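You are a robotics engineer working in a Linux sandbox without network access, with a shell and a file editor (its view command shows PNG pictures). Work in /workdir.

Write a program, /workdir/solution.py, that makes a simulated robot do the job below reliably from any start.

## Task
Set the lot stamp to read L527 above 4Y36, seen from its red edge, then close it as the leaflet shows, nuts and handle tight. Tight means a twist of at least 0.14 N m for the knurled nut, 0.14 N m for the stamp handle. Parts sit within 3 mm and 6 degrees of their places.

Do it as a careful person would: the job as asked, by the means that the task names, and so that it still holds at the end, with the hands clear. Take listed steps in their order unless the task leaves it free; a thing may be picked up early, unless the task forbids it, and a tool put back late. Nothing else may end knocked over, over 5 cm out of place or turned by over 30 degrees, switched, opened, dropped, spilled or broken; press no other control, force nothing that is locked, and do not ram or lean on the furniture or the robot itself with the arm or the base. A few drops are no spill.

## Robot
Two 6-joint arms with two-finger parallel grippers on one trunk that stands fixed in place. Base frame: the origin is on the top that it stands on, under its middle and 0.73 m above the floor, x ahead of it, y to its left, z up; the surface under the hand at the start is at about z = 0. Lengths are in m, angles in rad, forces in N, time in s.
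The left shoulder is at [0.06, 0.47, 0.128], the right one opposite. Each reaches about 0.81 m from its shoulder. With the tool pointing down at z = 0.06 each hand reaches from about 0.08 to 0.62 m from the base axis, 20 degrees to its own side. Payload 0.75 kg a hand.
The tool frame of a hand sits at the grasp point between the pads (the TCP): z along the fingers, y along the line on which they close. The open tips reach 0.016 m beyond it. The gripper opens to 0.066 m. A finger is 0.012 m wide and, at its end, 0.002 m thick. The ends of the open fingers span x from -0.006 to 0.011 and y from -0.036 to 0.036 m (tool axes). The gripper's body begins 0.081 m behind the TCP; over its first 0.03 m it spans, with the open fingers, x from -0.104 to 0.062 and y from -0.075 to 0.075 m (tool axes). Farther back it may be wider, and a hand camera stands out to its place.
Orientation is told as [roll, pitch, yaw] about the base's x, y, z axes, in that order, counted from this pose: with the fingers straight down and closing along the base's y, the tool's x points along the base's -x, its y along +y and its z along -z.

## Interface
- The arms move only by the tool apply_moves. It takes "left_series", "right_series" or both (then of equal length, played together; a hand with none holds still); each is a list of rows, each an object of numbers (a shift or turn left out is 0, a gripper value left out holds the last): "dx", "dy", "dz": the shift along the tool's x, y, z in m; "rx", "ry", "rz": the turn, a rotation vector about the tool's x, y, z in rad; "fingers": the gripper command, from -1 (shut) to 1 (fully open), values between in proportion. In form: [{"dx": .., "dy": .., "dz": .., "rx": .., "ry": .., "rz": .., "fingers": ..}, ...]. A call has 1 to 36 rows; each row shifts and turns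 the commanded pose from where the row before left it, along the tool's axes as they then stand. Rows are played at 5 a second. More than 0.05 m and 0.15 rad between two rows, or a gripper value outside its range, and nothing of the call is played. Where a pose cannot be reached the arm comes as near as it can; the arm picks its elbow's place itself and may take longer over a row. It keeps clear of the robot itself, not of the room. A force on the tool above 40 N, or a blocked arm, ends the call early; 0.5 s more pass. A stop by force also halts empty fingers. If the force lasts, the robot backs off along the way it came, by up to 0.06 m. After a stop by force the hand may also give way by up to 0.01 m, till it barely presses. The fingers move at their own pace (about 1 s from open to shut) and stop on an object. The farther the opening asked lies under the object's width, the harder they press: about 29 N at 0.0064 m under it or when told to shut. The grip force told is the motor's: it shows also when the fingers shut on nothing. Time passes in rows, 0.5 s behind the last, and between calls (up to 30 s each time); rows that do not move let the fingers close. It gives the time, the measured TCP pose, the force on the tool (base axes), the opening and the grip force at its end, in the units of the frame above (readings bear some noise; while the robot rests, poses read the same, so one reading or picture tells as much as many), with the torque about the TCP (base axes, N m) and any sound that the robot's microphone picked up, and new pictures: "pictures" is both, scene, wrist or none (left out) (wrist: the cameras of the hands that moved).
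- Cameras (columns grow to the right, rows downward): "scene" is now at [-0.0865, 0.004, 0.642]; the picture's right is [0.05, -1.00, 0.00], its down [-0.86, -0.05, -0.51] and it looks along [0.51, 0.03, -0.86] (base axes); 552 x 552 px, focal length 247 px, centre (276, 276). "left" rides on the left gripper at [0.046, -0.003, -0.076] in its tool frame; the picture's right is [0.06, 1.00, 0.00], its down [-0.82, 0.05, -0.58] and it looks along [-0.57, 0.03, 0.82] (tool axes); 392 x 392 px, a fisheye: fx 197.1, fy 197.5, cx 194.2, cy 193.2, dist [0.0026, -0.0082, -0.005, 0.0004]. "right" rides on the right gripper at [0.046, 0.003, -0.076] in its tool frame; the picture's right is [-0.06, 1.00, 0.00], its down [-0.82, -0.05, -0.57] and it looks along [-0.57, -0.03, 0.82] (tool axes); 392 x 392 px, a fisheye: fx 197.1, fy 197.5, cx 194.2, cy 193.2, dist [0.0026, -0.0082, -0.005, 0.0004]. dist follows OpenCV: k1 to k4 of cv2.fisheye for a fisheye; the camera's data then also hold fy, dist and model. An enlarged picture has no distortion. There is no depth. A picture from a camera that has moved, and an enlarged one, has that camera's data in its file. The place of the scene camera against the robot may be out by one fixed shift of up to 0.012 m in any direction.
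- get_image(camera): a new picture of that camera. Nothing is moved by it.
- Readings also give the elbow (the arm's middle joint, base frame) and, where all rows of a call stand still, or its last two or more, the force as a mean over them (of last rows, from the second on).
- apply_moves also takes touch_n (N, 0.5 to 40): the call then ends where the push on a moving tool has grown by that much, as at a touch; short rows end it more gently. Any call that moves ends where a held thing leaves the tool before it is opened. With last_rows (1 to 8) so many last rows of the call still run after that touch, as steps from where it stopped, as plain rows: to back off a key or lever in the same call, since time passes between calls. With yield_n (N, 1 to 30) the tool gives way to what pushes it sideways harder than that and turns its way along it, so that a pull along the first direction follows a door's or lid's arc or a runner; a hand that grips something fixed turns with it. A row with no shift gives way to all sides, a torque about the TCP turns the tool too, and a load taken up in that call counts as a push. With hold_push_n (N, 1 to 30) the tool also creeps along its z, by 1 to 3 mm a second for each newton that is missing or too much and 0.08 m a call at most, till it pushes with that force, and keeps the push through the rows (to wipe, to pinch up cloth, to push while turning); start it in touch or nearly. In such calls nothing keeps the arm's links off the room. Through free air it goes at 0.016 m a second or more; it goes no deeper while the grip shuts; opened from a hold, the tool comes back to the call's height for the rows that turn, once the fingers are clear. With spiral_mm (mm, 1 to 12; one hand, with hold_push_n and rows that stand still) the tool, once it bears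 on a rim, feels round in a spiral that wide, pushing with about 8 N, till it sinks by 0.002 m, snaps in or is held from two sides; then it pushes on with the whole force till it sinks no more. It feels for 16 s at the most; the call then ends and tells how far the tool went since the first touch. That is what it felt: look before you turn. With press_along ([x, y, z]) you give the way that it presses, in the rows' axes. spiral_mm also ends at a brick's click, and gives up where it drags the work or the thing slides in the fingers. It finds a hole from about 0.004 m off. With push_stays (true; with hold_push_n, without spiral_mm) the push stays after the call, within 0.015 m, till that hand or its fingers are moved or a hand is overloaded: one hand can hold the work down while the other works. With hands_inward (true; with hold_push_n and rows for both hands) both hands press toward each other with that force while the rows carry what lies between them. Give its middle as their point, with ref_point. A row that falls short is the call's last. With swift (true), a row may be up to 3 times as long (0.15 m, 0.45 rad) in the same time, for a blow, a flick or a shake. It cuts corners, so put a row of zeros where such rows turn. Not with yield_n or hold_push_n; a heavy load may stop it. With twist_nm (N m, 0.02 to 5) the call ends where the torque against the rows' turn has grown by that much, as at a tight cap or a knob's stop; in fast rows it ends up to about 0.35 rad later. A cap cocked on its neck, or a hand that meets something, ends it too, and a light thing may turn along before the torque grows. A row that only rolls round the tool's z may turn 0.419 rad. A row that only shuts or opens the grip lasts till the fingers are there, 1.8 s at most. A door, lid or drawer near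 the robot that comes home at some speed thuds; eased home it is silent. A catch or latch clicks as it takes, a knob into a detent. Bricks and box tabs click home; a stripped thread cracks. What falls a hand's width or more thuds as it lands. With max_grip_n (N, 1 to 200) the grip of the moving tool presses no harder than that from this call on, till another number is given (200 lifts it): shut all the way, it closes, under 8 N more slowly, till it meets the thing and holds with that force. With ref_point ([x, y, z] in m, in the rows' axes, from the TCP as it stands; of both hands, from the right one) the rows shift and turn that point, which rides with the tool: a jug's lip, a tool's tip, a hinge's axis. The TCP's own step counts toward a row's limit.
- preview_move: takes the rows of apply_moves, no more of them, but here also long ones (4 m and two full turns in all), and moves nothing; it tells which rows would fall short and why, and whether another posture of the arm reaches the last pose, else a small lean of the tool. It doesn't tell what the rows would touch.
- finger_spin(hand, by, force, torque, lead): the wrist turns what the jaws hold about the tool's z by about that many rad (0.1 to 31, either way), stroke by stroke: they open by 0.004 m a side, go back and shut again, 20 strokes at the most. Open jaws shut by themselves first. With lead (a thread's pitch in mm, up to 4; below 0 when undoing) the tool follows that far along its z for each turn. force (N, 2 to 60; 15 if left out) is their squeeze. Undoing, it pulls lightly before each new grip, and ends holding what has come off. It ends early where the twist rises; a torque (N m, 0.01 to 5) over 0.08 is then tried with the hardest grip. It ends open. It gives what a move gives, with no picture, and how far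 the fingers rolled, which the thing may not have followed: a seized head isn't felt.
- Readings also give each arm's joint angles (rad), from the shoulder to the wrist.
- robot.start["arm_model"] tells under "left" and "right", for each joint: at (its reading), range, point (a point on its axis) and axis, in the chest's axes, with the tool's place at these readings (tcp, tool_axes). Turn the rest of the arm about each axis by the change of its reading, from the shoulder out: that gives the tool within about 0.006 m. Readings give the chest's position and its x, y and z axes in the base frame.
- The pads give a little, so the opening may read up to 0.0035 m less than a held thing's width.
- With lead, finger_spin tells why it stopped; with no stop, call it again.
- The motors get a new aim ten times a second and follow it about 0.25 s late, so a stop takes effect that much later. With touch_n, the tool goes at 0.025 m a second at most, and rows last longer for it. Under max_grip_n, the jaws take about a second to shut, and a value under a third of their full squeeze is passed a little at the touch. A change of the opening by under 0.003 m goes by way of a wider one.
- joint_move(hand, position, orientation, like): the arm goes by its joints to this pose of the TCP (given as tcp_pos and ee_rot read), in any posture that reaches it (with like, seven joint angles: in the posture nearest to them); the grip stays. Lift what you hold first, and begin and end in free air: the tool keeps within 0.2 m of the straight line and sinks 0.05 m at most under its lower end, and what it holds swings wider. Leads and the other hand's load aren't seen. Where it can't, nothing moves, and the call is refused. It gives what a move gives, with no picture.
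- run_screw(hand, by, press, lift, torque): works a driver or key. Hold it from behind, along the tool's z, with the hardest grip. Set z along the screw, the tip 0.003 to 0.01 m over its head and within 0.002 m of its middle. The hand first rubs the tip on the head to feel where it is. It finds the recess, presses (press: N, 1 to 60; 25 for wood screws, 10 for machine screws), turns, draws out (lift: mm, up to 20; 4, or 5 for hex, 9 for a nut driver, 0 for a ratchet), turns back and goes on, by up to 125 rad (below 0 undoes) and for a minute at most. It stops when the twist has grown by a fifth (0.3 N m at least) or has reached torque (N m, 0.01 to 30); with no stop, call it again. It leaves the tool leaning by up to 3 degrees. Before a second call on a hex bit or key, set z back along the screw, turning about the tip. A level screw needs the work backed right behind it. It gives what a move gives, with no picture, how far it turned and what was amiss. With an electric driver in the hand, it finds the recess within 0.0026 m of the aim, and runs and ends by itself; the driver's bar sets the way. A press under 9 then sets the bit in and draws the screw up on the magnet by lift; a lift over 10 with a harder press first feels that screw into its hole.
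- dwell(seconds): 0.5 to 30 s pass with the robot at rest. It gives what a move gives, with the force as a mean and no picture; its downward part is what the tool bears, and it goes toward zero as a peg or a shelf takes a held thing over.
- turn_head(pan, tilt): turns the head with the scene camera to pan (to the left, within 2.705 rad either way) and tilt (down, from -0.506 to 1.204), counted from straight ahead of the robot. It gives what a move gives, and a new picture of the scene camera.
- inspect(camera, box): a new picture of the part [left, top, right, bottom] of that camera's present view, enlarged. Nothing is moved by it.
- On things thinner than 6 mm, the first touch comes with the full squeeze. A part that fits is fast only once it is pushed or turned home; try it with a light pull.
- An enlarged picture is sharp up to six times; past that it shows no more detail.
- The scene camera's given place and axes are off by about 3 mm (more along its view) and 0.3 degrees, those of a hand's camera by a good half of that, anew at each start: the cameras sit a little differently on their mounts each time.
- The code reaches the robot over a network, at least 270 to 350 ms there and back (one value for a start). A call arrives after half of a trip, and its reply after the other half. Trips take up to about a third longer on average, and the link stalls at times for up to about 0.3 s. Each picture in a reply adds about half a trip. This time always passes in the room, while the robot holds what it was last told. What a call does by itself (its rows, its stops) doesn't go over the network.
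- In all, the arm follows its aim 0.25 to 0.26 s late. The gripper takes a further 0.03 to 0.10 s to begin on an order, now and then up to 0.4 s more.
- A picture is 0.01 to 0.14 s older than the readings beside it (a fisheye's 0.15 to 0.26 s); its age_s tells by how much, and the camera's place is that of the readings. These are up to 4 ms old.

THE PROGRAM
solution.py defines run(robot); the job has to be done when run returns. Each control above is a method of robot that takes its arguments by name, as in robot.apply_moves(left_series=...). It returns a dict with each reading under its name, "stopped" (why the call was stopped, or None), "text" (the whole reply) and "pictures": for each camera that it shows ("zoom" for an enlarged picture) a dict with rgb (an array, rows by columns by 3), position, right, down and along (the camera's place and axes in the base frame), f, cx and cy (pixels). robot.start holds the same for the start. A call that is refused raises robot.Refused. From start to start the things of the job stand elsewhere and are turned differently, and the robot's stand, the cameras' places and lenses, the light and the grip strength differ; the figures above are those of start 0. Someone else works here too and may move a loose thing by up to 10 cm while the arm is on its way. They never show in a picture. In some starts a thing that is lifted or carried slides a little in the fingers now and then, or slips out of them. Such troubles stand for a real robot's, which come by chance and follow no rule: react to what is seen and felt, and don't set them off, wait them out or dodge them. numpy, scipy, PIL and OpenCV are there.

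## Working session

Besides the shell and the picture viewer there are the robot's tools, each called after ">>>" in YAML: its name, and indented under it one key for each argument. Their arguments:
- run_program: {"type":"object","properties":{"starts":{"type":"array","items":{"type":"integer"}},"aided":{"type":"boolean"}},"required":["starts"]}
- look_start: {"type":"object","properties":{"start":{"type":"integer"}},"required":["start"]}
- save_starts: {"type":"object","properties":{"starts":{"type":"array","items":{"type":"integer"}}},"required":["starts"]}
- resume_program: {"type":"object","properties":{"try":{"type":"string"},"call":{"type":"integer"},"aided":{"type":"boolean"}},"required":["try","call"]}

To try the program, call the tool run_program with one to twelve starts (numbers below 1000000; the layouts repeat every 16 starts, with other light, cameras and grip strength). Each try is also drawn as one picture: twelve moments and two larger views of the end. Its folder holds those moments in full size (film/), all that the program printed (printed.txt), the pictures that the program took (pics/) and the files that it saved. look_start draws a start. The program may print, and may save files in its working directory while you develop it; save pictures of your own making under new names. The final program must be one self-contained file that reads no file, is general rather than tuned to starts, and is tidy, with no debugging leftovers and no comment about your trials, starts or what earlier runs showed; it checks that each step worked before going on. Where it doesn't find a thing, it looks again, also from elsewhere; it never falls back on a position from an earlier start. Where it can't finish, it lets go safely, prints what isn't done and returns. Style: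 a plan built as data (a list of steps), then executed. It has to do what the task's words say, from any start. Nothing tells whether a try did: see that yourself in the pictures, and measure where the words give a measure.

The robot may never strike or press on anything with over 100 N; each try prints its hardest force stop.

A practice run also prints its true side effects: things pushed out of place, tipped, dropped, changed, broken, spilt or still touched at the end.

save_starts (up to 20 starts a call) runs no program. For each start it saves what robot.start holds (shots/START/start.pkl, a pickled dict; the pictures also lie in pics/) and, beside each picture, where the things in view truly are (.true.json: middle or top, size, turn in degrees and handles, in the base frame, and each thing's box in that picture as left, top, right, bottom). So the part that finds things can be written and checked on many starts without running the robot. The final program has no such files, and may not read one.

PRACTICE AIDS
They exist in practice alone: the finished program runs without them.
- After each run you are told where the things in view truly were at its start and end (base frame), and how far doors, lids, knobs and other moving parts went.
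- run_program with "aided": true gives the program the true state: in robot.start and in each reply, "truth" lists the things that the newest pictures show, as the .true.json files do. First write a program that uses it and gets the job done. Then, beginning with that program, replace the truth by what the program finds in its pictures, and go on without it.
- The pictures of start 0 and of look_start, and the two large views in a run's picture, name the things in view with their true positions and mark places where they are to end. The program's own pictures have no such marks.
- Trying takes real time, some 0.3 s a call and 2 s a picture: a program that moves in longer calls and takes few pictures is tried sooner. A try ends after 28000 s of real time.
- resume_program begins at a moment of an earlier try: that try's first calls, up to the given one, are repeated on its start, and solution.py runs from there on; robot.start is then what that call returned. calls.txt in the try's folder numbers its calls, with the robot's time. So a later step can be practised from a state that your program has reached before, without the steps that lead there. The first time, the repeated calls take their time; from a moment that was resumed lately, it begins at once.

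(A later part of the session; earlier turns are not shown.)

```bash
cd /workdir && cat src/g_hand.py
```

```text
# ---------------------------------------------------------------- what one hand can do

FLEX = 0.4  # a blocked arm reads lower than it is, by this share of the way that it has left to go
DETOURS = [(0, 0), (0.08, 0), (0, 0.04), (-0.05, 0), (0.18, 0), (0, 0.1)]  # toward the shoulder, and ahead
PARKING = [(0.24, 0.58, 0.3), (0.02, 0.72, 0.32)]
SEARCH_PATTERN = [[(0, 0), (0, 0)], [(0, 0), (0.7, 0)], [(0, 0), (-0.7, 0)], [(0, 0.7), (0, -0.7)],
                  [(0.8, 0.8), (-0.8, -0.8)], [(0.8, -0.8), (-0.8, 0.8)], [(1.5, 0), (-1.5, 0)], [(0, 1.5), (0, -1.5)]]


def took(kind, felt, twist):
    """Whether readings bear out a twist. A single one does not: a nut may catch, and the fingers may slip."""
    felt, enough = np.array(felt), 9 if kind is NUTS else 5
    return np.sum(felt[-28:] > twist) >= enough or np.sum(felt > 0.8 * twist) >= enough + 7


class Hand(Arm):
    """An arm that knows the bench and what it holds; grip is the held thing's pose in the tool's axes."""

    def __init__(self, robot, name, bench):
        super().__init__(robot, name)
        self.bench = bench
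        self.held, self.grip = None, None
        self.idle_twists = [0.03]
        bench.robot_parts.append((ARM_BASE, pose(self.links.shoulder * [1, 1, 0])))

    @property
    def burden(self):
        return self.held.kind.burden if self.held else 0

    # -- getting about

    @staticmethod
    @functools.lru_cache(None)
    def hull(opening_mm):
        """Points on the hand, and the room that each of them should be left."""
        heights = [16, 12, 8, 4, 0, -5, -11, -18, -26, -34, -42, -56, -68]
        points = np.concatenate(Fingers(opening_mm * MM).skin(heights) + [PALM.points])
        return points, np.interp(points[:, 2], [-0.08, 0.016], [4 * MM, 1 * MM])

    def room_at(self, T, opening, skip=(), load=False):
        points, wanted = self.hull(round(opening / MM))
        if load and self.held:
            skin = carry(self.grip, self.held.kind.skin)
            points, wanted = np.r_[points, skin], np.r_[wanted, np.zeros(len(skin))]
        points = carry(T, points)
        return np.min(np.minimum(self.bench.room(points, (self.held, *skip)), points[:, 2]) - wanted)

    def lifted(self, T, floor):
        """T raised till the hand and its load are above a floor, and drawn in till it is in reach."""
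        points = self.hull(round(self.opening / MM))[0]
        if self.held:
            points = np.r_[points, carry(self.grip, self.held.kind.skin)]
        T = raised(T, max(0, floor - carry(T, points)[:, 2].min()))
        inward = rot(self.bearing(carry(T, self.links.wrist)) * Z) @ -X
        return pose(inward * 1.2 * max(0, 0.008 - self.links.slack(T))) @ T

    def arc(self, start, end, draw_in=0, ahead=0):
        """Poses that swing round the shoulder, bent in or ahead midway, with the wrist's joints turning evenly."""
        q0, q1 = self.links.rough(start), self.links.rough(end)
        polar = np.array([[norm((T[:3, 3] - self.links.shoulder)[:2]), self.bearing(T[:3, 3]), T[2, 3]]
                          for T in (start, end)])
        turn = np.abs(q1 - q0)
        length = norm(gap(end, start)[:3]) + draw_in + 2 * ahead
        count = int(max(length / 0.025, (turn[0] + turn[3:].max()) / 0.12)) + 2
        poses = []
        for share in np.interp(np.arange(1, count + 1), [0, 1, count - 1, count], [0, 0.4 / count, 1 - 0.4 / count, 1]):
            radius, bearing, z = polar[0] + share * (polar[1] - polar[0])
            bend = np.sin(np.pi * share) ** 0.5
            radius -= min(draw_in, max(0, radius - 0.25)) * bend
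            position = self.links.shoulder * [1, 1, 0] + radius * rot(bearing * Z) @ X + z * Z + ahead * bend * X
            poses.append(pose(position, self.links.forward(q0 + share * (q1 - q0))[:3, :3]))
        return poses

    def ways_to(self, target):
        start = self.tool
        if norm(gap(target, start)[:2]) < 0.03 and np.abs(self.joints_for(target) - self.q).max() < 0.7:
            yield self.line(target)
        under = np.array([T[:3, 3] for T in self.arc(start, target)])
        for extra, bend in itertools.product((0.015, 0.05, 0.12), DETOURS):
            floor = self.bench.height_near(under, [self.held]) + extra
            up, over = self.lifted(start, floor), self.lifted(target, floor)
            across = [self.lifted(T, floor) for T in self.arc(up, over, *bend)]
            yield self.line(up, 0.02) + across + self.line(target, start=over)

    def travel(self, target, opening=None):
        """Go to a pose over whatever stands between."""
        self.anchor(self.command)
        widest = max(self.opening, opening or 0)
        wanted = min([8 * MM] + [self.room_at(T, widest, load=True) - MM for T in (self.tool, target)])
        start = self.tool

        def out_of_reach(T):
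            return not self.reaches(T, 0.1 if norm(gap(T, start)[:2]) > 0.01 else -0.2)

        for poses in self.ways_to(target):
            regained = list(itertools.dropwhile(out_of_reach, poses))
            if (regained and not any(map(out_of_reach, regained[2:]))
                    and all(self.room_at(T, widest, load=True) > wanted for T in poses[2:])):
                return self.follow(poses, opening=opening, rest=2)
        raise Setback(f"the {self.name} hand found no free way")

    def park(self, place=PARKING[0]):
        position = self.mirror * place
        if norm(self.tool[:3, 3] - position) > 0.04:
            self.travel(pointing(position, 0))

    # -- looking

    def viewpoint(self, point, distance, yaws=(0, 50, -50, 100, -100, 150, -150), lean=(0, 0, 0), floor=0, ahead=12):
        """The first free pose for looking down at a point; yaws and lean count from the arm's bearing."""
        bearing = self.bearing(point)
        for out, yaw in itertools.product((0, 10, 20, 30, -15, -30, 40), yaws):
            leaning = rot(bearing * Z) @ (lean - out * DEG * Y)
            T = self.viewing(point, distance, bearing + yaw * DEG, leaning, ahead * DEG)
            T = self.lifted(T, floor) if self.links.slack(T) > -0.02 else T
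            if self.reaches(T, 0.5) and self.room_at(T, FULL_OPENING) > 0.02:
                return T
        return None

    def hover(self, thing, ahead=12):
        T = self.viewpoint(thing.middle, 0.15 + 0.7 * thing.shape.high.max(), ahead=ahead)
        if T is None:
            raise Setback(f"the {self.name} hand cannot get over the {thing}")
        self.travel(T, opening=0.05)

    def look_round(self, shape, T, reach, grain=0):
        points = carry(T, shape.points[::5])
        return self.look(np.concatenate([points + reach * way for way in (X, -X, Y, -Y)]), grain)

    def hiding(self, thing):
        if self.held:
            self.held.pose = self.tool @ self.grip
        return self.bench.bodies_near(thing.middle, [thing])

    def make_out(self, thing, thorough=True):
        """What shows of a loose thing near where it is thought to be, resting in whichever way."""
        view = self.look_round(thing.shape, thing.pose, 0.022)
        pixel, others, good = view.project(thing.middle), self.hiding(thing), GOOD_MATCH[thing.shape]
        spread = at_rest(4, 4 if thing.kind is PLATES else 1)
        found = []
        for z in thing.bottom + np.array([0, -7, 7, -14]) * MM:
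            if not found or z > -4 * MM and found[-1].match < 1.7 * good:
                found.append(recognise(view, thing.kind, pixel, z, 0.018, spread, others))
        best = max(found, key=Thing.sureness)
        if thorough and best.match < 1.5 * good:
            floors = {thing.bottom, max(0, thing.bottom - 0.01)}
            other = recognise_propped(view, thing.kind, pixel, floors, 0.018, others)
            best = other if other.match > best.match + 0.15 else best
        return best

    def scout(self, thing):
        """Go over a loose thing, and tell afresh how it rests and which sign it bears."""
        seen = Thing(thing.kind, thing.pose)
        for ahead in (17, 31, 3):
            self.hover(thing, ahead)
            seen = max(seen, self.make_out(thing), key=Thing.sureness)
            in_glare = thing.kind is TYPES and abs(seen.pose[2, 2]) > 0.8 and seen.sureness() < 0.95
            if seen.sureness() > 1.2 * GOOD_MATCH[thing.shape] and not in_glare:
                break
        if seen.sureness() < 1.2 * GOOD_MATCH[thing.shape]:
            self.bench.blanks.append(thing.middle)
            raise Setback(f"the {thing} is not where it was")
        thing.pose, thing.sign, thing.seen_by = seen.pose, seen.sign, self
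        self.bench.note(thing)

    def examine(self, thing, reach, turn, spread):
        """Measure a thing at rest that should be within reach and turn of where it was last seen."""
        view = self.look_round(thing.shape, thing.pose, reach)
        step = 1.5 * MM / norm(thing.shape.high - thing.shape.middle)
        count = 0 if thing.kind.round and abs(thing.pose[2, 2]) > 0.95 else int(turn / step)
        guesses = [pose(thing.middle, rot(k * step * Z)) @ pose(-thing.middle) @ thing.pose
                   for k in sorted(range(-count, count + 1), key=abs)]
        fit = gauge(view, thing.shape, guesses, reach, spread, self.hiding(thing))
        if fit.match < GOOD_MATCH[thing.shape] or fit.count < 30:
            raise Setback(f"the {thing} is not where it was")
        thing.place(fit.pose)
        thing.seen_by = self

    def examine_stamp(self):
        bench = self.bench
        bench.move_stamp(bench.frame, flat(bench.frame.pose[:3, 3] * [1, 1, 0], yaw_of(bench.frame.pose)))
        self.examine(bench.cover, 0.01 if bench.cover.seen_by else 0.02, 7 * DEG, at_rest(2, 0.15))
        bench.move_stamp(bench.cover, bench.cover.pose)

    def examine_held(self):
        """Measure how the held thing sits in the fingers, in which it may have slid."""
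        self.check_hold()
        kind, before = self.held.kind, self.tool @ self.grip
        view = self.look_round(kind.shape, before, 5 * MM, grain=0.24 * MM)
        spread = spread_in(self.tool, (2, 0.6, 2), kind.play)
        twists = (0, -2, 2, -4, 4, -7, 7, -10, 10) if kind is PLATES else (0,)
        fit = Fit(before)
        for pitch in (0, 10, -10, 20, -20, 30, -30, 40, -40):
            if fit.match < 1.45 * GOOD_MATCH[kind.shape]:
                swung = pose(PAD, rot(pitch * DEG * Y)) @ pose(-PAD) @ self.grip
                slides = [self.tool @ pose(drop * MM * Z) @ swung @ flat([0, 0, 0], twist * DEG)
                          for twist in twists for drop in (0, 3, 6, -3)]
                other = gauge(view, kind.shape, slides, 5 * MM, spread)
                between = abs(carry(inv(self.tool) @ other.pose, kind.hold)[1]) < 1.8 * MM
                better = other.match > fit.match + 0.06 and other.match * other.count > fit.match * fit.count
                fit = other if between and better else fit
        if fit.match > 0.8 * GOOD_MATCH[kind.shape]:
            self.grip = inv(self.tool) @ fit.pose
        if fit.match <= 0.8 * GOOD_MATCH[kind.shape] or angle_between(fit.pose[:3, 2], before[:3, 2]) > 15 * DEG:
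            raise Setback(f"the {self.held} sits badly in the fingers")

    # -- taking and leaving

    def holds(self):
        if self.held and self.opening < self.held.kind.span(self.grip) - 9 * MM:
            self.held = None
        return self.held is not None

    def check_hold(self):
        thing = self.held
        if not self.holds():
            raise Setback(f"the {thing} has left the fingers")

    def close_on(self, thing):
        """Shut the fingers. They square a type up, and their opening tells which of its sides they hold."""
        self.set_fingers(0)
        kind, grip = thing.kind, inv(self.tool) @ thing.pose
        if kind is TYPES:
            across = grip[:3, :3] @ np.rint(grip[1, :3])
            grip = pose(PAD, swing(unit(across), Y)) @ pose(-PAD) @ grip
            if thing.sign is None and abs(self.opening + PAD_GIVE - kind.span(grip)) > 2 * MM:
                grip = grip @ flat([0, 0, 0], 90 * DEG)
        if abs(self.opening + PAD_GIVE - kind.span(grip)) > 3 * MM:
            raise Setback(f"the fingers did not close squarely on the {thing}")
        grip[1, 3] -= carry(grip, kind.hold)[1]
        self.held, self.grip = thing, grip

    def grasp(self, thing, grip, side_room):
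        """Take hold of a thing so that it has the given pose in the tool's axes."""
        span = thing.kind.span(grip)
        over = inv(grip) @ pose((carry(grip, thing.shape.points)[:, 2].min().clip(-0.015) - 0.026) * Z)
        self.travel(self.lifted(thing.pose @ over @ pose(-0.012 * Z), 0), opening=span + 2 * side_room)
        for reach, turn in (0.012 if thing.seen_by is self else 0.02, 12 * DEG), (0.004, 0):
            self.examine(thing, reach, turn, at_rest(3, 2 if thing.kind is PLATES else 0.5))
            self.go(thing.pose @ over, rest=2)
        self.settle(thing.pose @ over, within=0.2 * side_room, tries=2)
        target = thing.pose @ inv(grip)
        self.go(target, step=0.008)
        self.settle(target, within=0.8 * MM)
        if norm(gap(target, self.tool)[:3]) > 4 * MM:
            raise Setback(f"the fingers did not get round the {thing}")
        self.close_on(thing)

    def rise(self, height):
        self.go(self.lifted(raised(self.tool, height), 0), step=0.008)

    def let_go(self):
        """Ease any push, open a little and draw back along the fingers."""
        if self.held:
            self.held.place(self.tool @ self.grip)
        self.drive([self.q])
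        self.held = None
        self.set_fingers(self.opening + 0.012)
        self.go(self.lifted(self.tool @ pose(-0.035 * Z), 0), step=0.008, rest=2)

    def set_down(self, T, look=True):
        self.travel(self.lifted(raised(T, 0.025) @ inv(self.grip), 0))
        if look:
            self.examine_held()
        self.go(raised(T, 0.007) @ inv(self.grip), step=0.008)
        self.go(raised(T, -0.003) @ inv(self.grip), step=0.003)
        self.check_hold()
        thing = self.held
        self.let_go()
        thing.place(T)
        thing.seen_by = self if thing.kind is not TYPES or thing.sign else None

    # -- fitting a held part into the stamp

    def vantage(self, seat):
        """The pose from which the camera sees a seat past the held part, leaning out if it is far."""
        kind = self.held.kind
        aside = 1.55 * kind.shape.high[:2].min()
        T = raised(seat, kind.lead_in + 0.018 + aside / 2) @ inv(self.grip)
        T = pose(-aside * unit(T[:3, 0] * [1, 1, 0])) @ T
        for _ in range(8):
            if self.links.slack(T) < 0.004:
                T = nudged(T, np.r_[0, 0, 0, rot(self.bearing(T[:3, 3]) * Z) @ -Y * 3 * DEG])
        return self.lifted(T, 0)

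    def sight(self, place):
        """Look past the held part at the stamp, and give the part's pose at its place."""
        self.check_hold()
        self.examine_stamp()
        self.examine_held()
        cover, seat = self.bench.cover, place.nearest(self.bench.frame, self.tool @ self.grip)
        shape, T, reach = (STUD, seat, 0.008) if place.kind is NUTS else (cover.shape, cover.pose, 0.022)
        self.send([], rest=1)
        view = self.look_round(shape, T, 0) if place.kind is PLATES else self.look_round(STUD, seat, reach)
        fit = measure(view, shape, [T], 2 * MM, spread_in(np.eye(3), (1, 1, 0.1), (0.1, 0.1, 0.2)),
                      self.hiding(cover) if shape is not STUD else [(NUT, self.tool @ self.grip)])
        return fit.pose @ inv(T) @ seat if fit.match > GOOD_MATCH[shape] and fit.count > 25 else seat

    def lowering(self, z):
        """The posture in which the shoulder alone has brought the held part's foot to some height."""
        foot = (self.tool @ self.grip)[:3, 3]
        return self.q + np.eye(6)[1] * (z - foot[2]) / self.links.jacobian(self.q + self.offsets, foot)[2, 1]

    def sinking(self, z):
        """The posture in which the shoulder and the wrist have brought the foot straight down to some height."""
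        foot, change = (self.tool @ self.grip)[:3, 3], np.zeros(6)
        ways, joints = [0, 1, 2, 5], [1, 3, 4, 5]
        jacobian = self.links.jacobian(self.q + self.offsets, foot)[np.ix_(ways, joints)]
        change[joints] = np.linalg.solve(jacobian, [0, 0, z - foot[2], 0])
        return self.q + change

    def aim(self, mouth):
        """Hold the part just over a pose, so that lowering it from the shoulder takes it there."""
        over = raised(mouth, 3.5 * MM) @ inv(self.grip)
        self.go(over, step=0.008)
        self.settle(over, within=1.2 * MM, tries=2)
        for _ in range(10):
            landing = self.links.forward(self.lowering(mouth[2, 3]) + self.offsets) @ self.grip
            miss = gap(mouth, landing)
            miss[5] *= not self.held.kind.round
            if not -2 * MM < gap(self.tool, over)[2] < 3.5 * MM:
                self.follow([over])
            elif norm(miss[:2]) > 0.35 * MM or abs(miss[5]) * self.held.shape.high[0] > 0.25 * MM:
                self.trim(landing[:3, 3], 0.8 * miss)
            else:
                break

    def push_home(self, seat):
        """Lower the part for as long as it gives way; tells whether it went in."""
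        kind = self.held.kind
        height, aimed, posture = kind.lead_in, kind.lead_in - 5 * MM, self.lowering
        while True:
            self.drive(np.linspace(self.q, posture(seat[2, 3] + aimed), 5)[1:])
            before, height = height, gap(self.tool @ self.grip, seat)[2]
            if not kind.thread + 1.5 * MM < height < before - 1.5 * MM:
                return height + FLEX * max(0, height - aimed) < max(kind.thread + 5.5 * MM, 0.7 * kind.lead_in)
            aimed, posture = max(height - 7 * MM, kind.thread - 2 * MM), self.sinking

    def wriggle(self, seat):
        """Twist the held plate to and fro under a light push, for as long as it hangs on the studs."""
        for _ in range(3):
            if gap(self.tool @ self.grip, seat)[2] > 2 * MM:
                posture, roll = self.sinking(seat[2, 3] - MM), 1.5 * DEG * np.eye(6)[5]
                self.drive([posture + way * roll for way in (1, 1, -1, -1, 1, 1, -1, -1, 0)])

    def slide(self, seat):
        """Take the stamp along by the held plate, and leave the plate seated."""
        self.go(raised(seat, -2 * MM) @ inv(self.grip), step=0.004)
        self.wriggle(seat)
        self.let_go()

    def insert(self, place, seat):
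        kind = place.kind
        for offsets in SEARCH_PATTERN:
            self.travel(self.vantage(seat))
            seat = self.sight(place)
            if not self.reaches(seat @ inv(self.grip), 0.3):
                raise Setback(f"the place of the {self.held} is out of reach")
            self.go(raised(seat, kind.lead_in + 0.01) @ inv(self.grip))
            for offset in offsets:
                self.aim(seat @ pose(np.r_[np.array(offset) * MM, kind.lead_in]))
                if self.push_home(seat):
                    if kind is PLATES:
                        self.wriggle(seat)
                    return self.let_go()
                self.go(raised(self.tool, seat[2, 3] + kind.lead_in + 4 * MM - (self.tool @ self.grip)[2, 3]))
        raise Setback(f"the {self.held} does not go in")

    def sits(self, thing, place):
        """Look whether a part is in its place, and bears the right sign the right way round."""
        seat = raised(place.nearest(self.bench.frame, thing.pose), thing.thread_left)
        view = self.look_round(thing.shape, seat, 0.006)
        fit = gauge(view, thing.shape, [seat, raised(seat, 0.008)], 0.005, at_rest(3, 1), self.hiding(thing))
        miss = gap(fit.pose, seat)
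        if thing.kind is TYPES:
            score, sign, upright = read_sign(view, fit.pose)
            if score < LEGIBLE:
                sign, upright = thing.sign, thing.pose
            if sign != place.sign or norm(gap(upright, seat)[3:]) > 8 * DEG:
                return False
        return (fit.match > GOOD_MATCH[thing.shape] and norm(miss[:2]) < 4 * MM and tilt_of(fit.pose) < 3 * DEG
                and miss[2] < (2.4 if thing.kind is PLATES else 4) * MM)

    # -- turning the nuts and the handle

    @property
    def roll(self):
        """How far the hand is turned clockwise from the arm's bearing."""
        return wrap(self.bearing(carry(self.tool, PAD)) - yaw_of(self.tool[:3, :3] @ DOWN))

    def upright(self, thing, roll, press=0):
        """The tool's pose round a threaded part, at some roll of the wrist."""
        point = carry(thing.pose, thing.kind.hold) - press * Z
        return pointing(point, self.bearing(point) - roll) @ pose(-PAD)

    def rolling(self, thing, end, press=0):
        rolls = np.linspace(self.roll, end, 2 + int(abs(end - self.roll) / 0.13))[1:]
        return [self.upright(thing, roll, press) for roll in rolls]

    def rolls(self, thing):
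        """The longest run of wrist rolls through which this hand can turn a part."""
        rolls = np.linspace(-2.6, 2.6, 41)
        poses = [self.upright(thing, roll) for roll in rolls]
        low = [other for other in self.bench.stamp if other is thing or other.kind is not HANDLES]
        runs, count = ndimage.label([self.reaches(T, 0.1) and self.room_at(T, 0.05, low) > 4 * MM for T in poses])
        return max((rolls[runs == i + 1] for i in range(count)), key=len, default=[])

    def reach_round(self, thing, roll):
        """Bring the open fingers from elsewhere to both sides of a threaded part."""
        self.travel(self.lifted(self.upright(thing, roll, -0.04), 0), opening=thing.kind.width[0] + 0.014)
        self.examine_stamp()
        self.track(thing)
        self.go(self.upright(thing, roll), step=0.008, rest=2)

    def track(self, thing):
        """Measure how high a threaded part stands, and whether the stamp has crept under it."""
        before = thing.pose
        self.examine(thing, 0.008, 0, at_rest(3, 0.1))
        shift = gap(thing.pose, before)[:3]
        thing.seat = raised(thing.seat, shift[2])
        self.bench.move_stamp(thing, pose(shift) @ before)

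    def regrip(self, thing, roll):
        if self.opening < thing.kind.width[0] + 0.005:
            self.drive([self.q])
            self.set_fingers(thing.kind.width[0] + 0.014)
            self.anchor(self.command)
            self.follow(self.rolling(thing, roll), rest=2)
        self.track(thing)
        self.settle(self.upright(thing, roll), within=0.6 * MM)
        self.set_fingers(0)
        if abs(self.opening - thing.kind.width[0]) > 5 * MM:
            raise Setback(f"the fingers did not close on the {thing}")

    def stroke(self, thing, end, press=2.5 * MM):
        """Turn a gripped part to some roll, pressing the stamp to the bench."""
        start = self.roll
        self.follow(self.rolling(thing, end, press), rest=3)
        sunk = (self.roll - start) * thing.kind.pitch
        thing.thread_left -= sunk
        thing.pose, thing.seat = raised(thing.pose, -sunk), raised(thing.seat, -sunk)

    def centred(self, thing):
        """Whether the fingers are still at the middle of a part. They roll off one that does not turn."""
        return abs((carry(self.tool, PAD) - thing.pose[:3, 3]) @ self.tool[:3, 0]) < 3 * MM

    def wind(self, thing, end, twist, felt):
        """Turn a gripped part toward some roll, gently where it resists; tells whether it takes that much twist."""
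        step, begin = 0.1, len(felt)
        for _ in range(90):
            if took(thing.kind, felt, twist) or self.roll > end - 0.06:
                break
            brisk = min((thing.thread_left - 0.35 * MM) / thing.kind.pitch, 3 * step, 1.5) * (felt[-1] < 0.1)
            step = max(brisk, np.interp(felt[-1], [0.05, twist], [0.17, 0.05]))
            self.stroke(thing, min(self.roll + step, end), np.interp(max(felt[-9:]), [0.08, 0.16], [2.5, 4]) * MM)
            if thing.thread_left > MM:
                self.idle_twists.append(self.twist)
            felt.append(self.twist - np.median(self.idle_twists).clip(0.03, 0.1))
            slipped = max(felt[begin:]) > 0.16 and felt[-1] < 0.02
            if slipped or not self.centred(thing):
                break
        return took(thing.kind, felt, twist)

    def screw(self, thing, place, twist, short):
        """Turn a part down, stroke by stroke, till it takes some twist or is that far short of its seat."""
        kind, rolls, felt, jams = thing.kind, self.rolls(thing), [0], 0
        self.reach_round(thing, rolls[0])
        for _ in range(int(3 * kind.thread / kind.pitch / np.ptp(rolls))):
            self.regrip(thing, self.roll if self.roll < rolls[-1] - 0.8 else rolls[0])
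            seen = thing.seat[2, 3] - place.position[2] * MM
            thing.thread_left = min(kind.thread, np.clip(thing.thread_left, seen - 1.6 * MM, seen + MM))
            tight = self.wind(thing, min(rolls[-1], self.roll + (thing.thread_left - short) / kind.pitch), twist, felt)
            if tight and thing.thread_left > 1.5 * MM:
                self.unwind(thing, rolls[0])
                felt, jams = [0], jams + 1
            elif tight or thing.thread_left < short + 0.05 * MM:
                return self.let_go()
            if jams > 1:
                break
        raise Setback(f"the {thing} does not screw down")

    def unwind(self, thing, end):
        for step in (0.15, 0.15, 0.3, 0.4, 0.5, 0.5, 1, 1, 1.5):
            if self.roll > end + 0.06 and self.centred(thing):
                self.stroke(thing, max(end, self.roll - step))

    def unscrew(self, thing, angle):
        rolls, wanted = self.rolls(thing), thing.thread_left + angle * thing.kind.pitch
        start = min(max(self.roll, rolls[0] + angle), rolls[-1])
        self.reach_round(thing, start)
        for _ in range(4):
            left = (wanted - thing.thread_left) / thing.kind.pitch
            if left > 0.3:
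                self.regrip(thing, start)
                self.unwind(thing, max(rolls[0], start - left))
        self.let_go()
```

```bash
cd /workdir && cat src/e_bench.py src/h_route.py && cat dev/kin.py dev/pc.py dev/sum.sh dev/o.sh && ls runs | tail -15
```

```text
# ---------------------------------------------------------------- the things on the bench

PAD, PAD_GIVE = np.array([3.8, 0, 11]) * MM, 1.2 * MM
UPRIGHT, ANY_WAY = (0, 0, 0), range(0, 360, 30)


class Kind:
    """A sort of part: its shape, how it can rest, where it is held, and how it goes into the stamp."""

    def __init__(self, name, shape, rests, bulk, width=(), hold=(), ways=(), turns=(0,),
                 play=(1, 3, 1), lead_in=0, thread=0, pitch=0, burden=0, yellow=0):
        self.name, self.shape = name, shape
        self.bulk = bulk                           # the share of its height at which most of it shows
        self.width = np.array(width) * MM          # across its x and y, where it is held
        self.hold = np.array(hold) * MM            # the point that goes between the fingers
        self.turns = np.array(turns) * DEG         # the turns that leave it looking the same
        self.play = play                           # by how many degrees it may turn in the fingers
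        self.lead_in = lead_in * MM                # how high over its seat it first meets the stamp
        self.thread = thread * MM                  # how high over its seat it has to be turned from
        self.pitch = pitch * MM / (2 * np.pi)      # how far it sinks for each radian
        self.burden = burden                       # the sag that it adds to the arm's joints
        self.yellow = yellow                       # the least ratio of green to blue in its colour
        self.round = len(turns) > 2
        points = shape.points[::3]
        self.skin = np.r_[points, points[points[:, 2] < shape.low[2] + 1e-6] * [1, 1, 0]]
        self.rests = [(self.laid(rot(np.array(tilt) * DEG)), np.array(yaws) * DEG) for tilt, yaws in rests]
        self.grips = np.array([self.grip(way * DEG, lean * DEG) for way in ways for lean in range(0, 360, 15)])

    def named(self, sign):
        return f"{self.name} {sign}" if sign else self.name

    def laid(self, axes):
        """The pose with these axes in which the part touches the ground."""
        return pose(-(self.skin @ axes[2]).min() * Z, axes)

    def grip(self, way, lean):
        """The part's pose in the tool's axes, for fingers that close in some direction and lean about it."""
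        across = rot(way * Z) @ X
        along = rot(lean * across) @ -Z
        axes = np.stack([np.cross(across, along), across, along], axis=1)
        from_below = along[2] > 0.3
        return inv(pose(self.hold - 3 * MM * from_below * Z - axes @ PAD, axes))

    def span(self, grip):
        """The part's width between the fingers."""
        return self.width[np.abs(grip[..., 1, :2]).argmax(-1)]


FRAMES = Kind("frame", FRAME, [(UPRIGHT, range(0, 180, 3))], bulk=0.3)
TYPES = Kind("type", TYPE, [(UPRIGHT, range(0, 180, 10)), ((90, 0, 0), range(0, 360, 10)),
                            ((0, 90, 0), range(0, 360, 10)), ((180, 0, 0), range(0, 180, 10))],
             bulk=0.65, width=(18, 22), hold=(0, 0, 21.5), ways=(0, 90, 180, 270), play=(0.4, 0.5, 0.4), lead_in=12.5)
PLATES = Kind("back plate", PLATE, [(UPRIGHT, range(0, 180, 3))], bulk=0.2, width=(26, 26),
              hold=(0, 0, 14), ways=ANY_WAY, turns=(0, 180), play=(1, 3, 4), lead_in=18.5, burden=0.009)
NUTS = Kind("nut", NUT, [(UPRIGHT, [0]), ((0, 90, 0), range(0, 360, 12)), ((180, 0, 0), [0])], bulk=0.5,
            width=(22, 22), hold=(0, 0, 8), ways=ANY_WAY, turns=ANY_WAY, lead_in=12.5, thread=6, pitch=1, yellow=1.6)
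HANDLES = Kind("handle", HANDLE, [(UPRIGHT, [0]), ((0, 82, 0), range(0, 360, 10))], bulk=0.55, width=(38, 38),
               hold=(0, 0, 41), ways=ANY_WAY, turns=ANY_WAY, lead_in=11.5, thread=5, pitch=1.25, yellow=1.25)


class Place(collections.namedtuple("Place", "kind position sign", defaults=[None])):
    """Where a part belongs, in millimetres along the frame's axes."""

    def __str__(self):
        return self.kind.named(self.sign)

    def poses(self, frame):
        return [frame.pose @ flat(np.array(self.position) * MM, turn) for turn in self.kind.turns]

    def nearest(self, frame, T):
        return min(self.poses(frame), key=lambda seat: norm(gap(seat, T)[3:]))


def tilt_of(T):
    return angle_between(T[:3, 2], Z)


class Thing:
    """A part as last seen."""

    def __init__(self, kind, T, match=0.0, sign=None, legibility=0.0):
        self.kind, self.shape, self.sign = kind, kind.shape, sign
        self.match, self.legibility = match, legibility
        self.seen_by = None                        # the hand whose camera has last had a look at it
        self.seat = None                           # once it is fitted, its pose in the frame's axes
        self.thread_left = kind.thread
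        self.place(T)

    def __str__(self):
        return self.kind.named(self.sign)

    def sureness(self):
        return self.match + self.legibility

    def place(self, T):
        """Note a new pose; a round thing that lies is given the one with its y axis level."""
        if self.kind.round and 40 * DEG < tilt_of(T) < 140 * DEG:
            level = unit(np.cross(Z, T[:3, 2]))
            T = pose(T[:3, 3], np.stack([np.cross(level, T[:3, 2]), level, T[:3, 2]], axis=1))
        self.pose = T

    @property
    def middle(self):
        return carry(self.pose, self.shape.middle)

    @property
    def bottom(self):
        return carry(self.pose, self.kind.skin)[:, 2].min()


class Bench:
    """All that is known to stand on the bench."""

    def __init__(self):
        self.things, self.boards, self.fixtures, self.robot_parts = [], [], [], [(MAST, np.eye(4))]
        self.frame = None
        self.blanks = []                           # where a hand has looked for a thing in vain
        self.hunches = {}                          # of each kind, things of which the head saw only the colour

    def bodies(self, skip=()):
        return [(thing.shape, thing.pose) for thing in self.things if thing not in skip]

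    def bodies_near(self, point, skip=(), reach=0.17):
        return [(shape, T) for shape, T in self.bodies(skip) if norm(T[:3, 3] - point) < reach]

    @property
    def stamp(self):
        return [thing for thing in self.things if thing.seat is not None]

    @property
    def loose(self):
        return [thing for thing in self.things if thing.seat is None]

    @property
    def cover(self):
        """The part of the stamp that shows best from above."""
        return next((thing for thing in self.stamp if thing.kind is PLATES), self.frame)

    def note(self, thing):
        """Take note of a loose thing, and forget any other that was thought to be in its place."""
        others = [other for other in self.loose if norm(other.middle - thing.middle) > 0.012]
        self.things = self.stamp + others + [thing]

    def move_stamp(self, part, T):
        """Note where the stamp stands, from the pose of one of its parts."""
        T = T @ inv(part.seat)
        for thing in self.stamp:
            thing.pose = T @ thing.seat

    def shift(self, by):
        """Move all that only the head has seen."""
        self.boards, self.fixtures = ([(shape, pose(by) @ T) for shape, T in bodies]
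                                      for bodies in (self.boards, self.fixtures))
        for thing in self.loose:
            thing.pose = pose(by) @ thing.pose

    def room(self, points, skip=(), most=0.04):
        """How far each point lies from everything that stands on the bench, up to most."""
        room = np.full(len(points), most)
        fixed = [body for body in self.boards + self.fixtures + self.robot_parts if body[0] not in skip]
        for shape, T in self.bodies(skip) + fixed:
            corners = carry(T, shape.corners)
            near = np.all((points > corners.min(0) - most) & (points < corners.max(0) + most), axis=1)
            if near.any():
                room[near] = np.minimum(room[near], shape.distance(carry(inv(T), points[near])))
        return room

    def floor_at(self, point, skip=()):
        """The height of whatever a thing at this place would rest on."""
        column = np.c_[np.tile(point[:2], (41, 1)), np.arange(41) * MM]
        return column[self.room(column, skip) < 0.5 * MM, 2].max(initial=0)

    def height_near(self, points, skip=(), reach=0.14):
        """The top of the tallest loose thing that stands, or may have been moved, under some points."""
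        return max([0.04] + [carry(T, shape.corners)[:, 2].max() for shape, T in self.bodies(skip)
                             if norm(points[:, :2] - T[:2, 3]).min() < reach + shape.high[0]])


# ---------------------------------------------------------------- choosing hands and grips

Leg = collections.namedtuple("Leg", "cost hand grip side_room target fitting", defaults=[None] * 5)
MOST_LEAN, MOST_SLANT = 61 * DEG, 16 * DEG          # of the hand: anywhere, and while it fits a part
SIDE_ROOMS = [(8, 6, 0, 0), (6, 3, 0, 0.4), (4, 1, 0, 1.5), (3, 0, -1.5, 4)]  # opening, spare, least room; cost


class Router:
    """Finds how to take a thing to its place, if need be by way of a free spot on the bench."""

    def __init__(self, hands, thing, whim=0.0, seed=0):
        self.hands, self.thing, self.kind, self.bench = hands, thing, thing.kind, hands[0].bench
        self.whims = whim * np.random.default_rng(seed).random(len(self.kind.grips))
        self.known = {}
        sunk = self.bench.floor_at(thing.middle, self.bench.things + [RAILS]) - thing.bottom
        self.start = raised(thing.pose, sunk.clip(0, 6 * MM))  # a sagging arm sees things lower than they lie

    def strain(self, hand, T, grip):
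        """How awkward it is for a hand to hold the thing at a pose, and how far the fingers can open there."""
        tool, span = T @ inv(grip), self.kind.span(grip)
        key = hand.name, span, (tool.round(4) + 0).tobytes()
            self.known[key] = np.inf, 0
            backed = [hand.lifted(tool @ pose(-back * Z), 0) for back in (0.02, 0.05)]
            if all(hand.reaches(near, 0.4) for near in backed + [tool, raised(tool, 0.02)]):
                for side, spare, least, cost in SIDE_ROOMS:
                    if all(hand.room_at(near, span + 2 * (side + spare) * MM, [self.thing]) > least * MM
                           for near in [tool] + backed) and hand.room_at(tool, span, [self.thing]) > least * MM:
                        stretch = np.interp(hand.links.slack(tool), [0.004, 0.015, 0.04], [4, 0.7, 0])
                        self.known[key] = cost + stretch + 0.15 * abs(hand.links.rough(tool)[5]), side * MM
                        break

    def leg(self, start, ends, fitting=False):
        """The best single move from one pose to any of some others."""
        kind, best = self.kind, Leg(np.inf)
        for end in ends:
            ups = np.stack([kind.grips[:, :3, :3] @ T[2, :3] for T in (start, end)])
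            leans = np.arccos(-ups[..., 2].clip(-1, 1))
            usable = np.all((leans < MOST_LEAN) & (np.abs(ups[..., 1]) < 0.5), axis=0)
            costs = np.sum((leans / 0.45) ** 2, axis=0) + self.whims
            if fitting:
                in_view = np.abs(kind.grips[:, 0, 0]) * (kind.shape.high[0] - kind.shape.high[1])
                usable &= (leans[1] < MOST_SLANT) & (kind.span(kind.grips) == kind.width.max()) & (in_view < 0.02)
                costs += 20 * leans[1] + 100 * in_view.clip(0)
            for i in sorted(np.flatnonzero(usable), key=costs.__getitem__):
                for hand in self.hands:
                    slack = hand.links.slack(end @ inv(kind.grips[i])) if fitting else np.inf
                    cost = costs[i] + np.interp(slack, [0.008, 0.02, 0.045], [20, 6, 0])
                    for T in (end, start) if fitting else (start, end):
                        cost += self.strain(hand, T, kind.grips[i])[0] if cost < best.cost else 0
                    if cost < best.cost:
                        best = Leg(cost, hand, kind.grips[i], self.strain(hand, start, kind.grips[i])[1], end, fitting)
        return best

    def spots(self):
        """Free points of the bench top, the roomiest and handiest first."""
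        points = np.array([(x, y, 0.004) for x in np.arange(0.1, 0.5, 0.015) for y in np.arange(-0.36, 0.37, 0.015)])
        room = self.bench.room(points, [self.thing], most=0.05 + self.kind.shape.high[0])
        worth = np.where(room > 0.022 + self.kind.shape.high[1], room - 0.1 * norm(points - 0.26 * X), -np.inf)
        for _ in range(12):
            best = points[worth.argmax()]
            if worth.max() > -np.inf:
                yield best * [1, 1, 0]
            worth[norm(points - best) < 0.055] = -np.inf

    def lays(self, spot, rests):
        """The poses in which the thing can be left at a spot."""
        for rest, yaw in itertools.product(rests, ANY_WAY):
            T = flat(spot, yaw * DEG) @ pose(-carry(rest, self.kind.shape.middle) * [1, 1, 0]) @ rest
            if self.bench.room(carry(T, self.kind.skin), [self.thing]).min() > 0.012:
                yield T

    def first_leg(self, goals):
        """The first move on the best way to any of the goals; with none, the best move to a free spot.

        A thing is put down upright if possible, or else one or two quarter turns from that.
        """
        best = self.leg(self.start, goals, fitting=True)
        rests = [[rest for rest, _ in self.kind.rests if round(rest[2, 2]) == up] for up in (1, 0, -1)]
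        for quarters, least in enumerate((3, 60, 120)):
            for rank, spot in enumerate(self.spots() if best.cost > least else ()):
                onward = list(self.lays(spot, rests[quarters - 1])) if quarters else goals
                for T in self.lays(spot, rests[quarters]):
                    leg = self.leg(self.start, [T])
                    cost = least + 0.15 * rank + leg.cost
                    if cost < best.cost:
                        cost += min(self.leg(T, onward, fitting=onward is goals).cost, 25 + 20 * abs(spot[1]))
                        best = leg._replace(cost=cost) if cost < best.cost else best
                if rank > 2 and best.cost < least + 22:
                    break
        if best.hand is None:
            raise Setback(f"no hand can take the {self.thing}")
        return best

    def unloading(self, hand):
        """Where a hand can put down the thing that it holds."""
        rests = [rest for rest, _ in self.kind.rests]
        for spot in self.spots():
            choices = [(self.strain(hand, T, hand.grip)[0] + tilt_of(T), T) for T in self.lays(spot, rests)
                       if tilt_of(T @ inv(hand.grip)) > np.pi - MOST_LEAN]
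            cost, T = min(choices, key=lambda choice: choice[0], default=(np.inf, None))
            if cost < np.inf:
                return T
        raise Setback(f"there is no room to put down the {self.thing}")
import sys,time
import lib,sv
from sv import *
SRC={**{int(r.split('start')[1])%16:r for r in RUNS},**{s:f'005_start{s}' for s in (1,3,5,13)}}
try: SRC.update(json.load(open('/workdir/dev/more.json')))
except Exception: pass
class Kin:
    class Refused(Exception):pass
    def __init__(s):
        s.start=log('015_start32')[0][2];s.r=dict(s.start,stopped=None,text="");s.t=0;s.n=0;s.p=0
        s.A={n:Arm(s,n) for n in('left','right')}
    def put(s,n):
        A=s.A[n];T=A.links.forward(A.q);s.r=dict(s.r);s.r[n+'_tcp_pos']=T[:3,3];s.r[n+'_ee_rot']=Rotation.from_matrix(T[:3,:3]@DOWN).as_euler('xyz');s.r[n+'_gripper_width']=A.opening;return s.r
    def joint_move(s,hand,position,orientation,like):
        s.n+=1;s.t+=1.1
        A=s.A[hand];A.command=pose(position,Rotation.from_euler('xyz',orientation).as_matrix()@DOWN);return s.put(hand)
    def apply_moves(s,left_series=None,right_series=None,twist_nm=None):
        n='left' if left_series else 'right';A=s.A[n];s.n+=1;s.t+=.9;s.r['stopped']=None;f=sys._getframe(1);thing=None
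        while f:
            if f.f_code.co_name in('grasp','regrip','stroke'):thing=f.f_locals['thing'];span=f.f_locals.get('span',thing.kind.width[0]);break
            f=f.f_back
        q0=A.q
        for row in left_series or right_series:
            v=np.array([row.get(a,0) for a in ("dx", "dy", "dz", "rx", "ry", "rz")]);s.t+=.2
            if v.any():
                A.command=A.command@nudged(np.eye(4),v);q=A.links.inverse(A.command);r=0
                if norm(gap(A.links.forward(q),A.command))>1e-3 or (q<A.links.limits[:,0]).any() or (q>A.links.limits[:,1]).any():print('      LIMIT',q)
                A.q=np.clip(A.q,q-A.lead(A.q,np.ones(6)),q-A.lead(A.q,-np.ones(6)))
            if 'fingers' in row:A.opening=(row['fingers']+1)*.033 if row['fingers']>-1 else span-.0014
            if twist_nm and thing.thread_left-abs(A.q[5]-q0[5])*thing.kind.pitch<0:s.r['stopped']='torque grew';A.command=A.links.forward(A.q);break
        s.r[n+'_wrist_torque']=[0,0,.33 if thing and f.f_code.co_name=='stroke' and thing.thread_left<-.00005 else 0]
        return s.put(n)
def test(k,verbose):
    r=SRC.get(k) or SRC[str(k)]
    if r.startswith('005'):old(r)
    R=Kin();G=vars(lib);real={n:G[n] for n in('measure','refine','recognise','read_sign')};out=[]
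    G['overhead']=lambda robot:top(r)
    class V:
        def __init__(s,h):s.camera=h.tool@h.mount;R.p+=1
        def project(s,p):return p
        eye=np.ones(3)
    Hand.look=lambda h,p,g=0:V(h);Hand.find_fingers=lambda h:True
    J=Job(R)
    def rec(view,kind,p,*a):
        t=min(J.bench.things,key=lambda t:norm(t.middle-p));sg=t.sign
        if kind is TYPES and sg is None and tilt_of(t.pose)<.3:sg=[c for c in 'L5274Y36' if c not in [x.sign for x in J.bench.things]][-1]
        return Thing(kind,t.pose,.9,sg,.9*bool(sg))
    fl=Router.first_leg
    def first_leg(s,goals):
        t=time.time();g=fl(s,goals);ln=lambda T:round(180-tilt_of(T@inv(g.grip))/DEG)
        out.append('%s:%s%s%s%s%s'%(s.thing.sign or s.kind.name[:3],g.hand.name[0].upper(),'' if g.fitting else '>(%.2f %.2f)'%tuple(g.target[:2,3]),'/%d,%d'%(ln(s.thing.pose),ln(g.target)) if ln(s.thing.pose)+ln(g.target)>8 else '',' s%d'%(g.side_room/MM) if g.side_room<.007 else '',' %.0fs'%(time.time()-t) if time.time()-t>2 else ''));return g
    Router.first_leg=first_leg
    def cal(h,sightings,prior,spread):h.ns=len(sightings);return prior,0
    Hand.calibrate=cal
    t0=time.time()
    try:
        for i,(title,action,*a) in enumerate(PLAN):
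            if action is Job.draw_near:out.append('shift %s'%(J.handy_shift(*a)[:2]/MM).round())
            action(J,*a)
            if verbose:print(title,round(R.t),R.n,R.p,round(time.time()-t0))
            if i==1:
                if os.environ.get('FLIP'):
                    for t in J.bench.things:
                        if t.kind is NUTS or t.sign=='3':t.pose=t.pose@pose((t.shape.high[2]+t.kind.skin[:,2].min())*Z,rot(np.pi*X))
                G['measure']=lambda v,s,g,*a,**k:Fit(g[0],None,.8,300);G['refine']=lambda v,s,T,*a,**k:Fit(T,None,.8,300);G['recognise']=rec
                G['read_sign']=lambda v,T:(.9,min(J.bench.things,key=lambda t:norm(t.pose[:3,3]-T[:3,3])).sign,T)
            if action is Job.screw and 'tighten' not in title:out.append('%s%.1f'%(J.out.name[0],np.ptp(J.out.rolls(J.fitted[a[0]]))))
        for h in J.hands:h.park();h.park(PARKING[1]);h.park()
    except Setback as e:out.append('FAIL %s: %s'%(title,e))
    print(k,'views',[getattr(h,'ns',0) for h in J.hands],'t%d calls %d pics %d cpu %d'%(R.t,R.n,R.p,time.time()-t0),' | '.join(out),flush=True)
    G.update(real);Router.first_leg=fl
    return J
if __name__=='__main__':
    for a in sys.argv[1:]:test(int(a),len(sys.argv)==2)
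from lib import *
import sys,base64,zlib,io
G=globals()
class U(pickle.Unpickler):
    def persistent_load(s,i): return LETTERING[i[1]] if isinstance(i,tuple) else G.get(i)
def job_at(L,n):
    k=[k for nm,k,r in L if nm=='note' and 'state' in k and k['n']<=n][-1]
    return U(io.BytesIO(zlib.decompress(base64.b64decode(k['state'])))).load()
def things_of(r):
    tr=r.get('truth') or [];tr=tr['things'] if isinstance(tr,dict) else tr
    return [t for t in tr if 'centre' in t]
if __name__=='__main__':
    run,a,b,name=sys.argv[1],int(sys.argv[2]),int(sys.argv[3]),sys.argv[4]
    L=log(run);J=job_at(L,a)
    for nm,k,r in L:
        if nm=='note' and a<=k['n']<=b and 'cam' in k and len(sys.argv)>5:print('   ',k['n'],k['by'],k['tag'],'%.2f'%k['match'],k['pose'][:3,3]/MM)
        if nm not in('apply_moves','joint_move') or not a<=r['n']<=b:continue
        h=J.hands['right_series' in k or k.get('hand')=='right'];h.take(r);p=carry(h.tool,PAD)
        t=min([t for t in things_of(r) if name in t['name']],key=lambda t:norm(p-t['centre']),default=None)
        print(r['n'],len(k.get(h.name+'_series',[])),'pad',(p/MM).round(1),'roll %.2f o%.1f M%.2f'%(h.roll,h.opening/MM,h.twist),np.array(r[h.name+'_force']).round(),'' if t is None else '%s y%.0f t%.0f'%((np.array(t['centre'])/MM).round(1),t['yaw'],t['tilt']),(r['stopped'] or '')[28:50])
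#!/bin/bash
for d in /workdir/runs/$1_*; do f=$d/out.txt; [ -f $f ] || f=$d/printed.txt; echo "#### $(basename $d) pushes ok/fail $(grep -c 'push_home.*True' $f)/$(grep -c 'push_home.*False' $f) sitsFalse $(grep -c 'sits False' $f)"; awk 'match($0,/\[[0-9]+ t/){n=substr($0,RSTART+1,RLENGTH-3)+0} /DROP|Could not|Not done|set and closed|Traceback|While clear/{print n,$0}' $f | sed 's/; the commanded pose.*//' | cut -c1-140; done
#!/bin/bash
# o.sh RUN from to [exclude]
awk -v a=$2 -v b=$3 'match($0,/\[[0-9]+ t/){n=substr($0,RSTART+1,RLENGTH-3)+0} n>=a&&n<=b' /workdir/runs/$1/out.txt | grep -v -E "${4:-recognise|track|grasp (PLATE|NUT|HANDLE|TYPE)}" | sed 's/look_over \(.\{130\}\).*/look_over \1/; s/true knurled n//; s/true stamp han//; s/^ *//; s/; the commanded pose.*//; s/ t[0-9]*\]/]/' | cut -c1-150
023_start154
023_start155
024_start130
025_start130
026_start130
027_start156
027_start157
027_start158
027_start159
027_start161
027_start162
027_start163
027_start165
027_start167
027_start179
```

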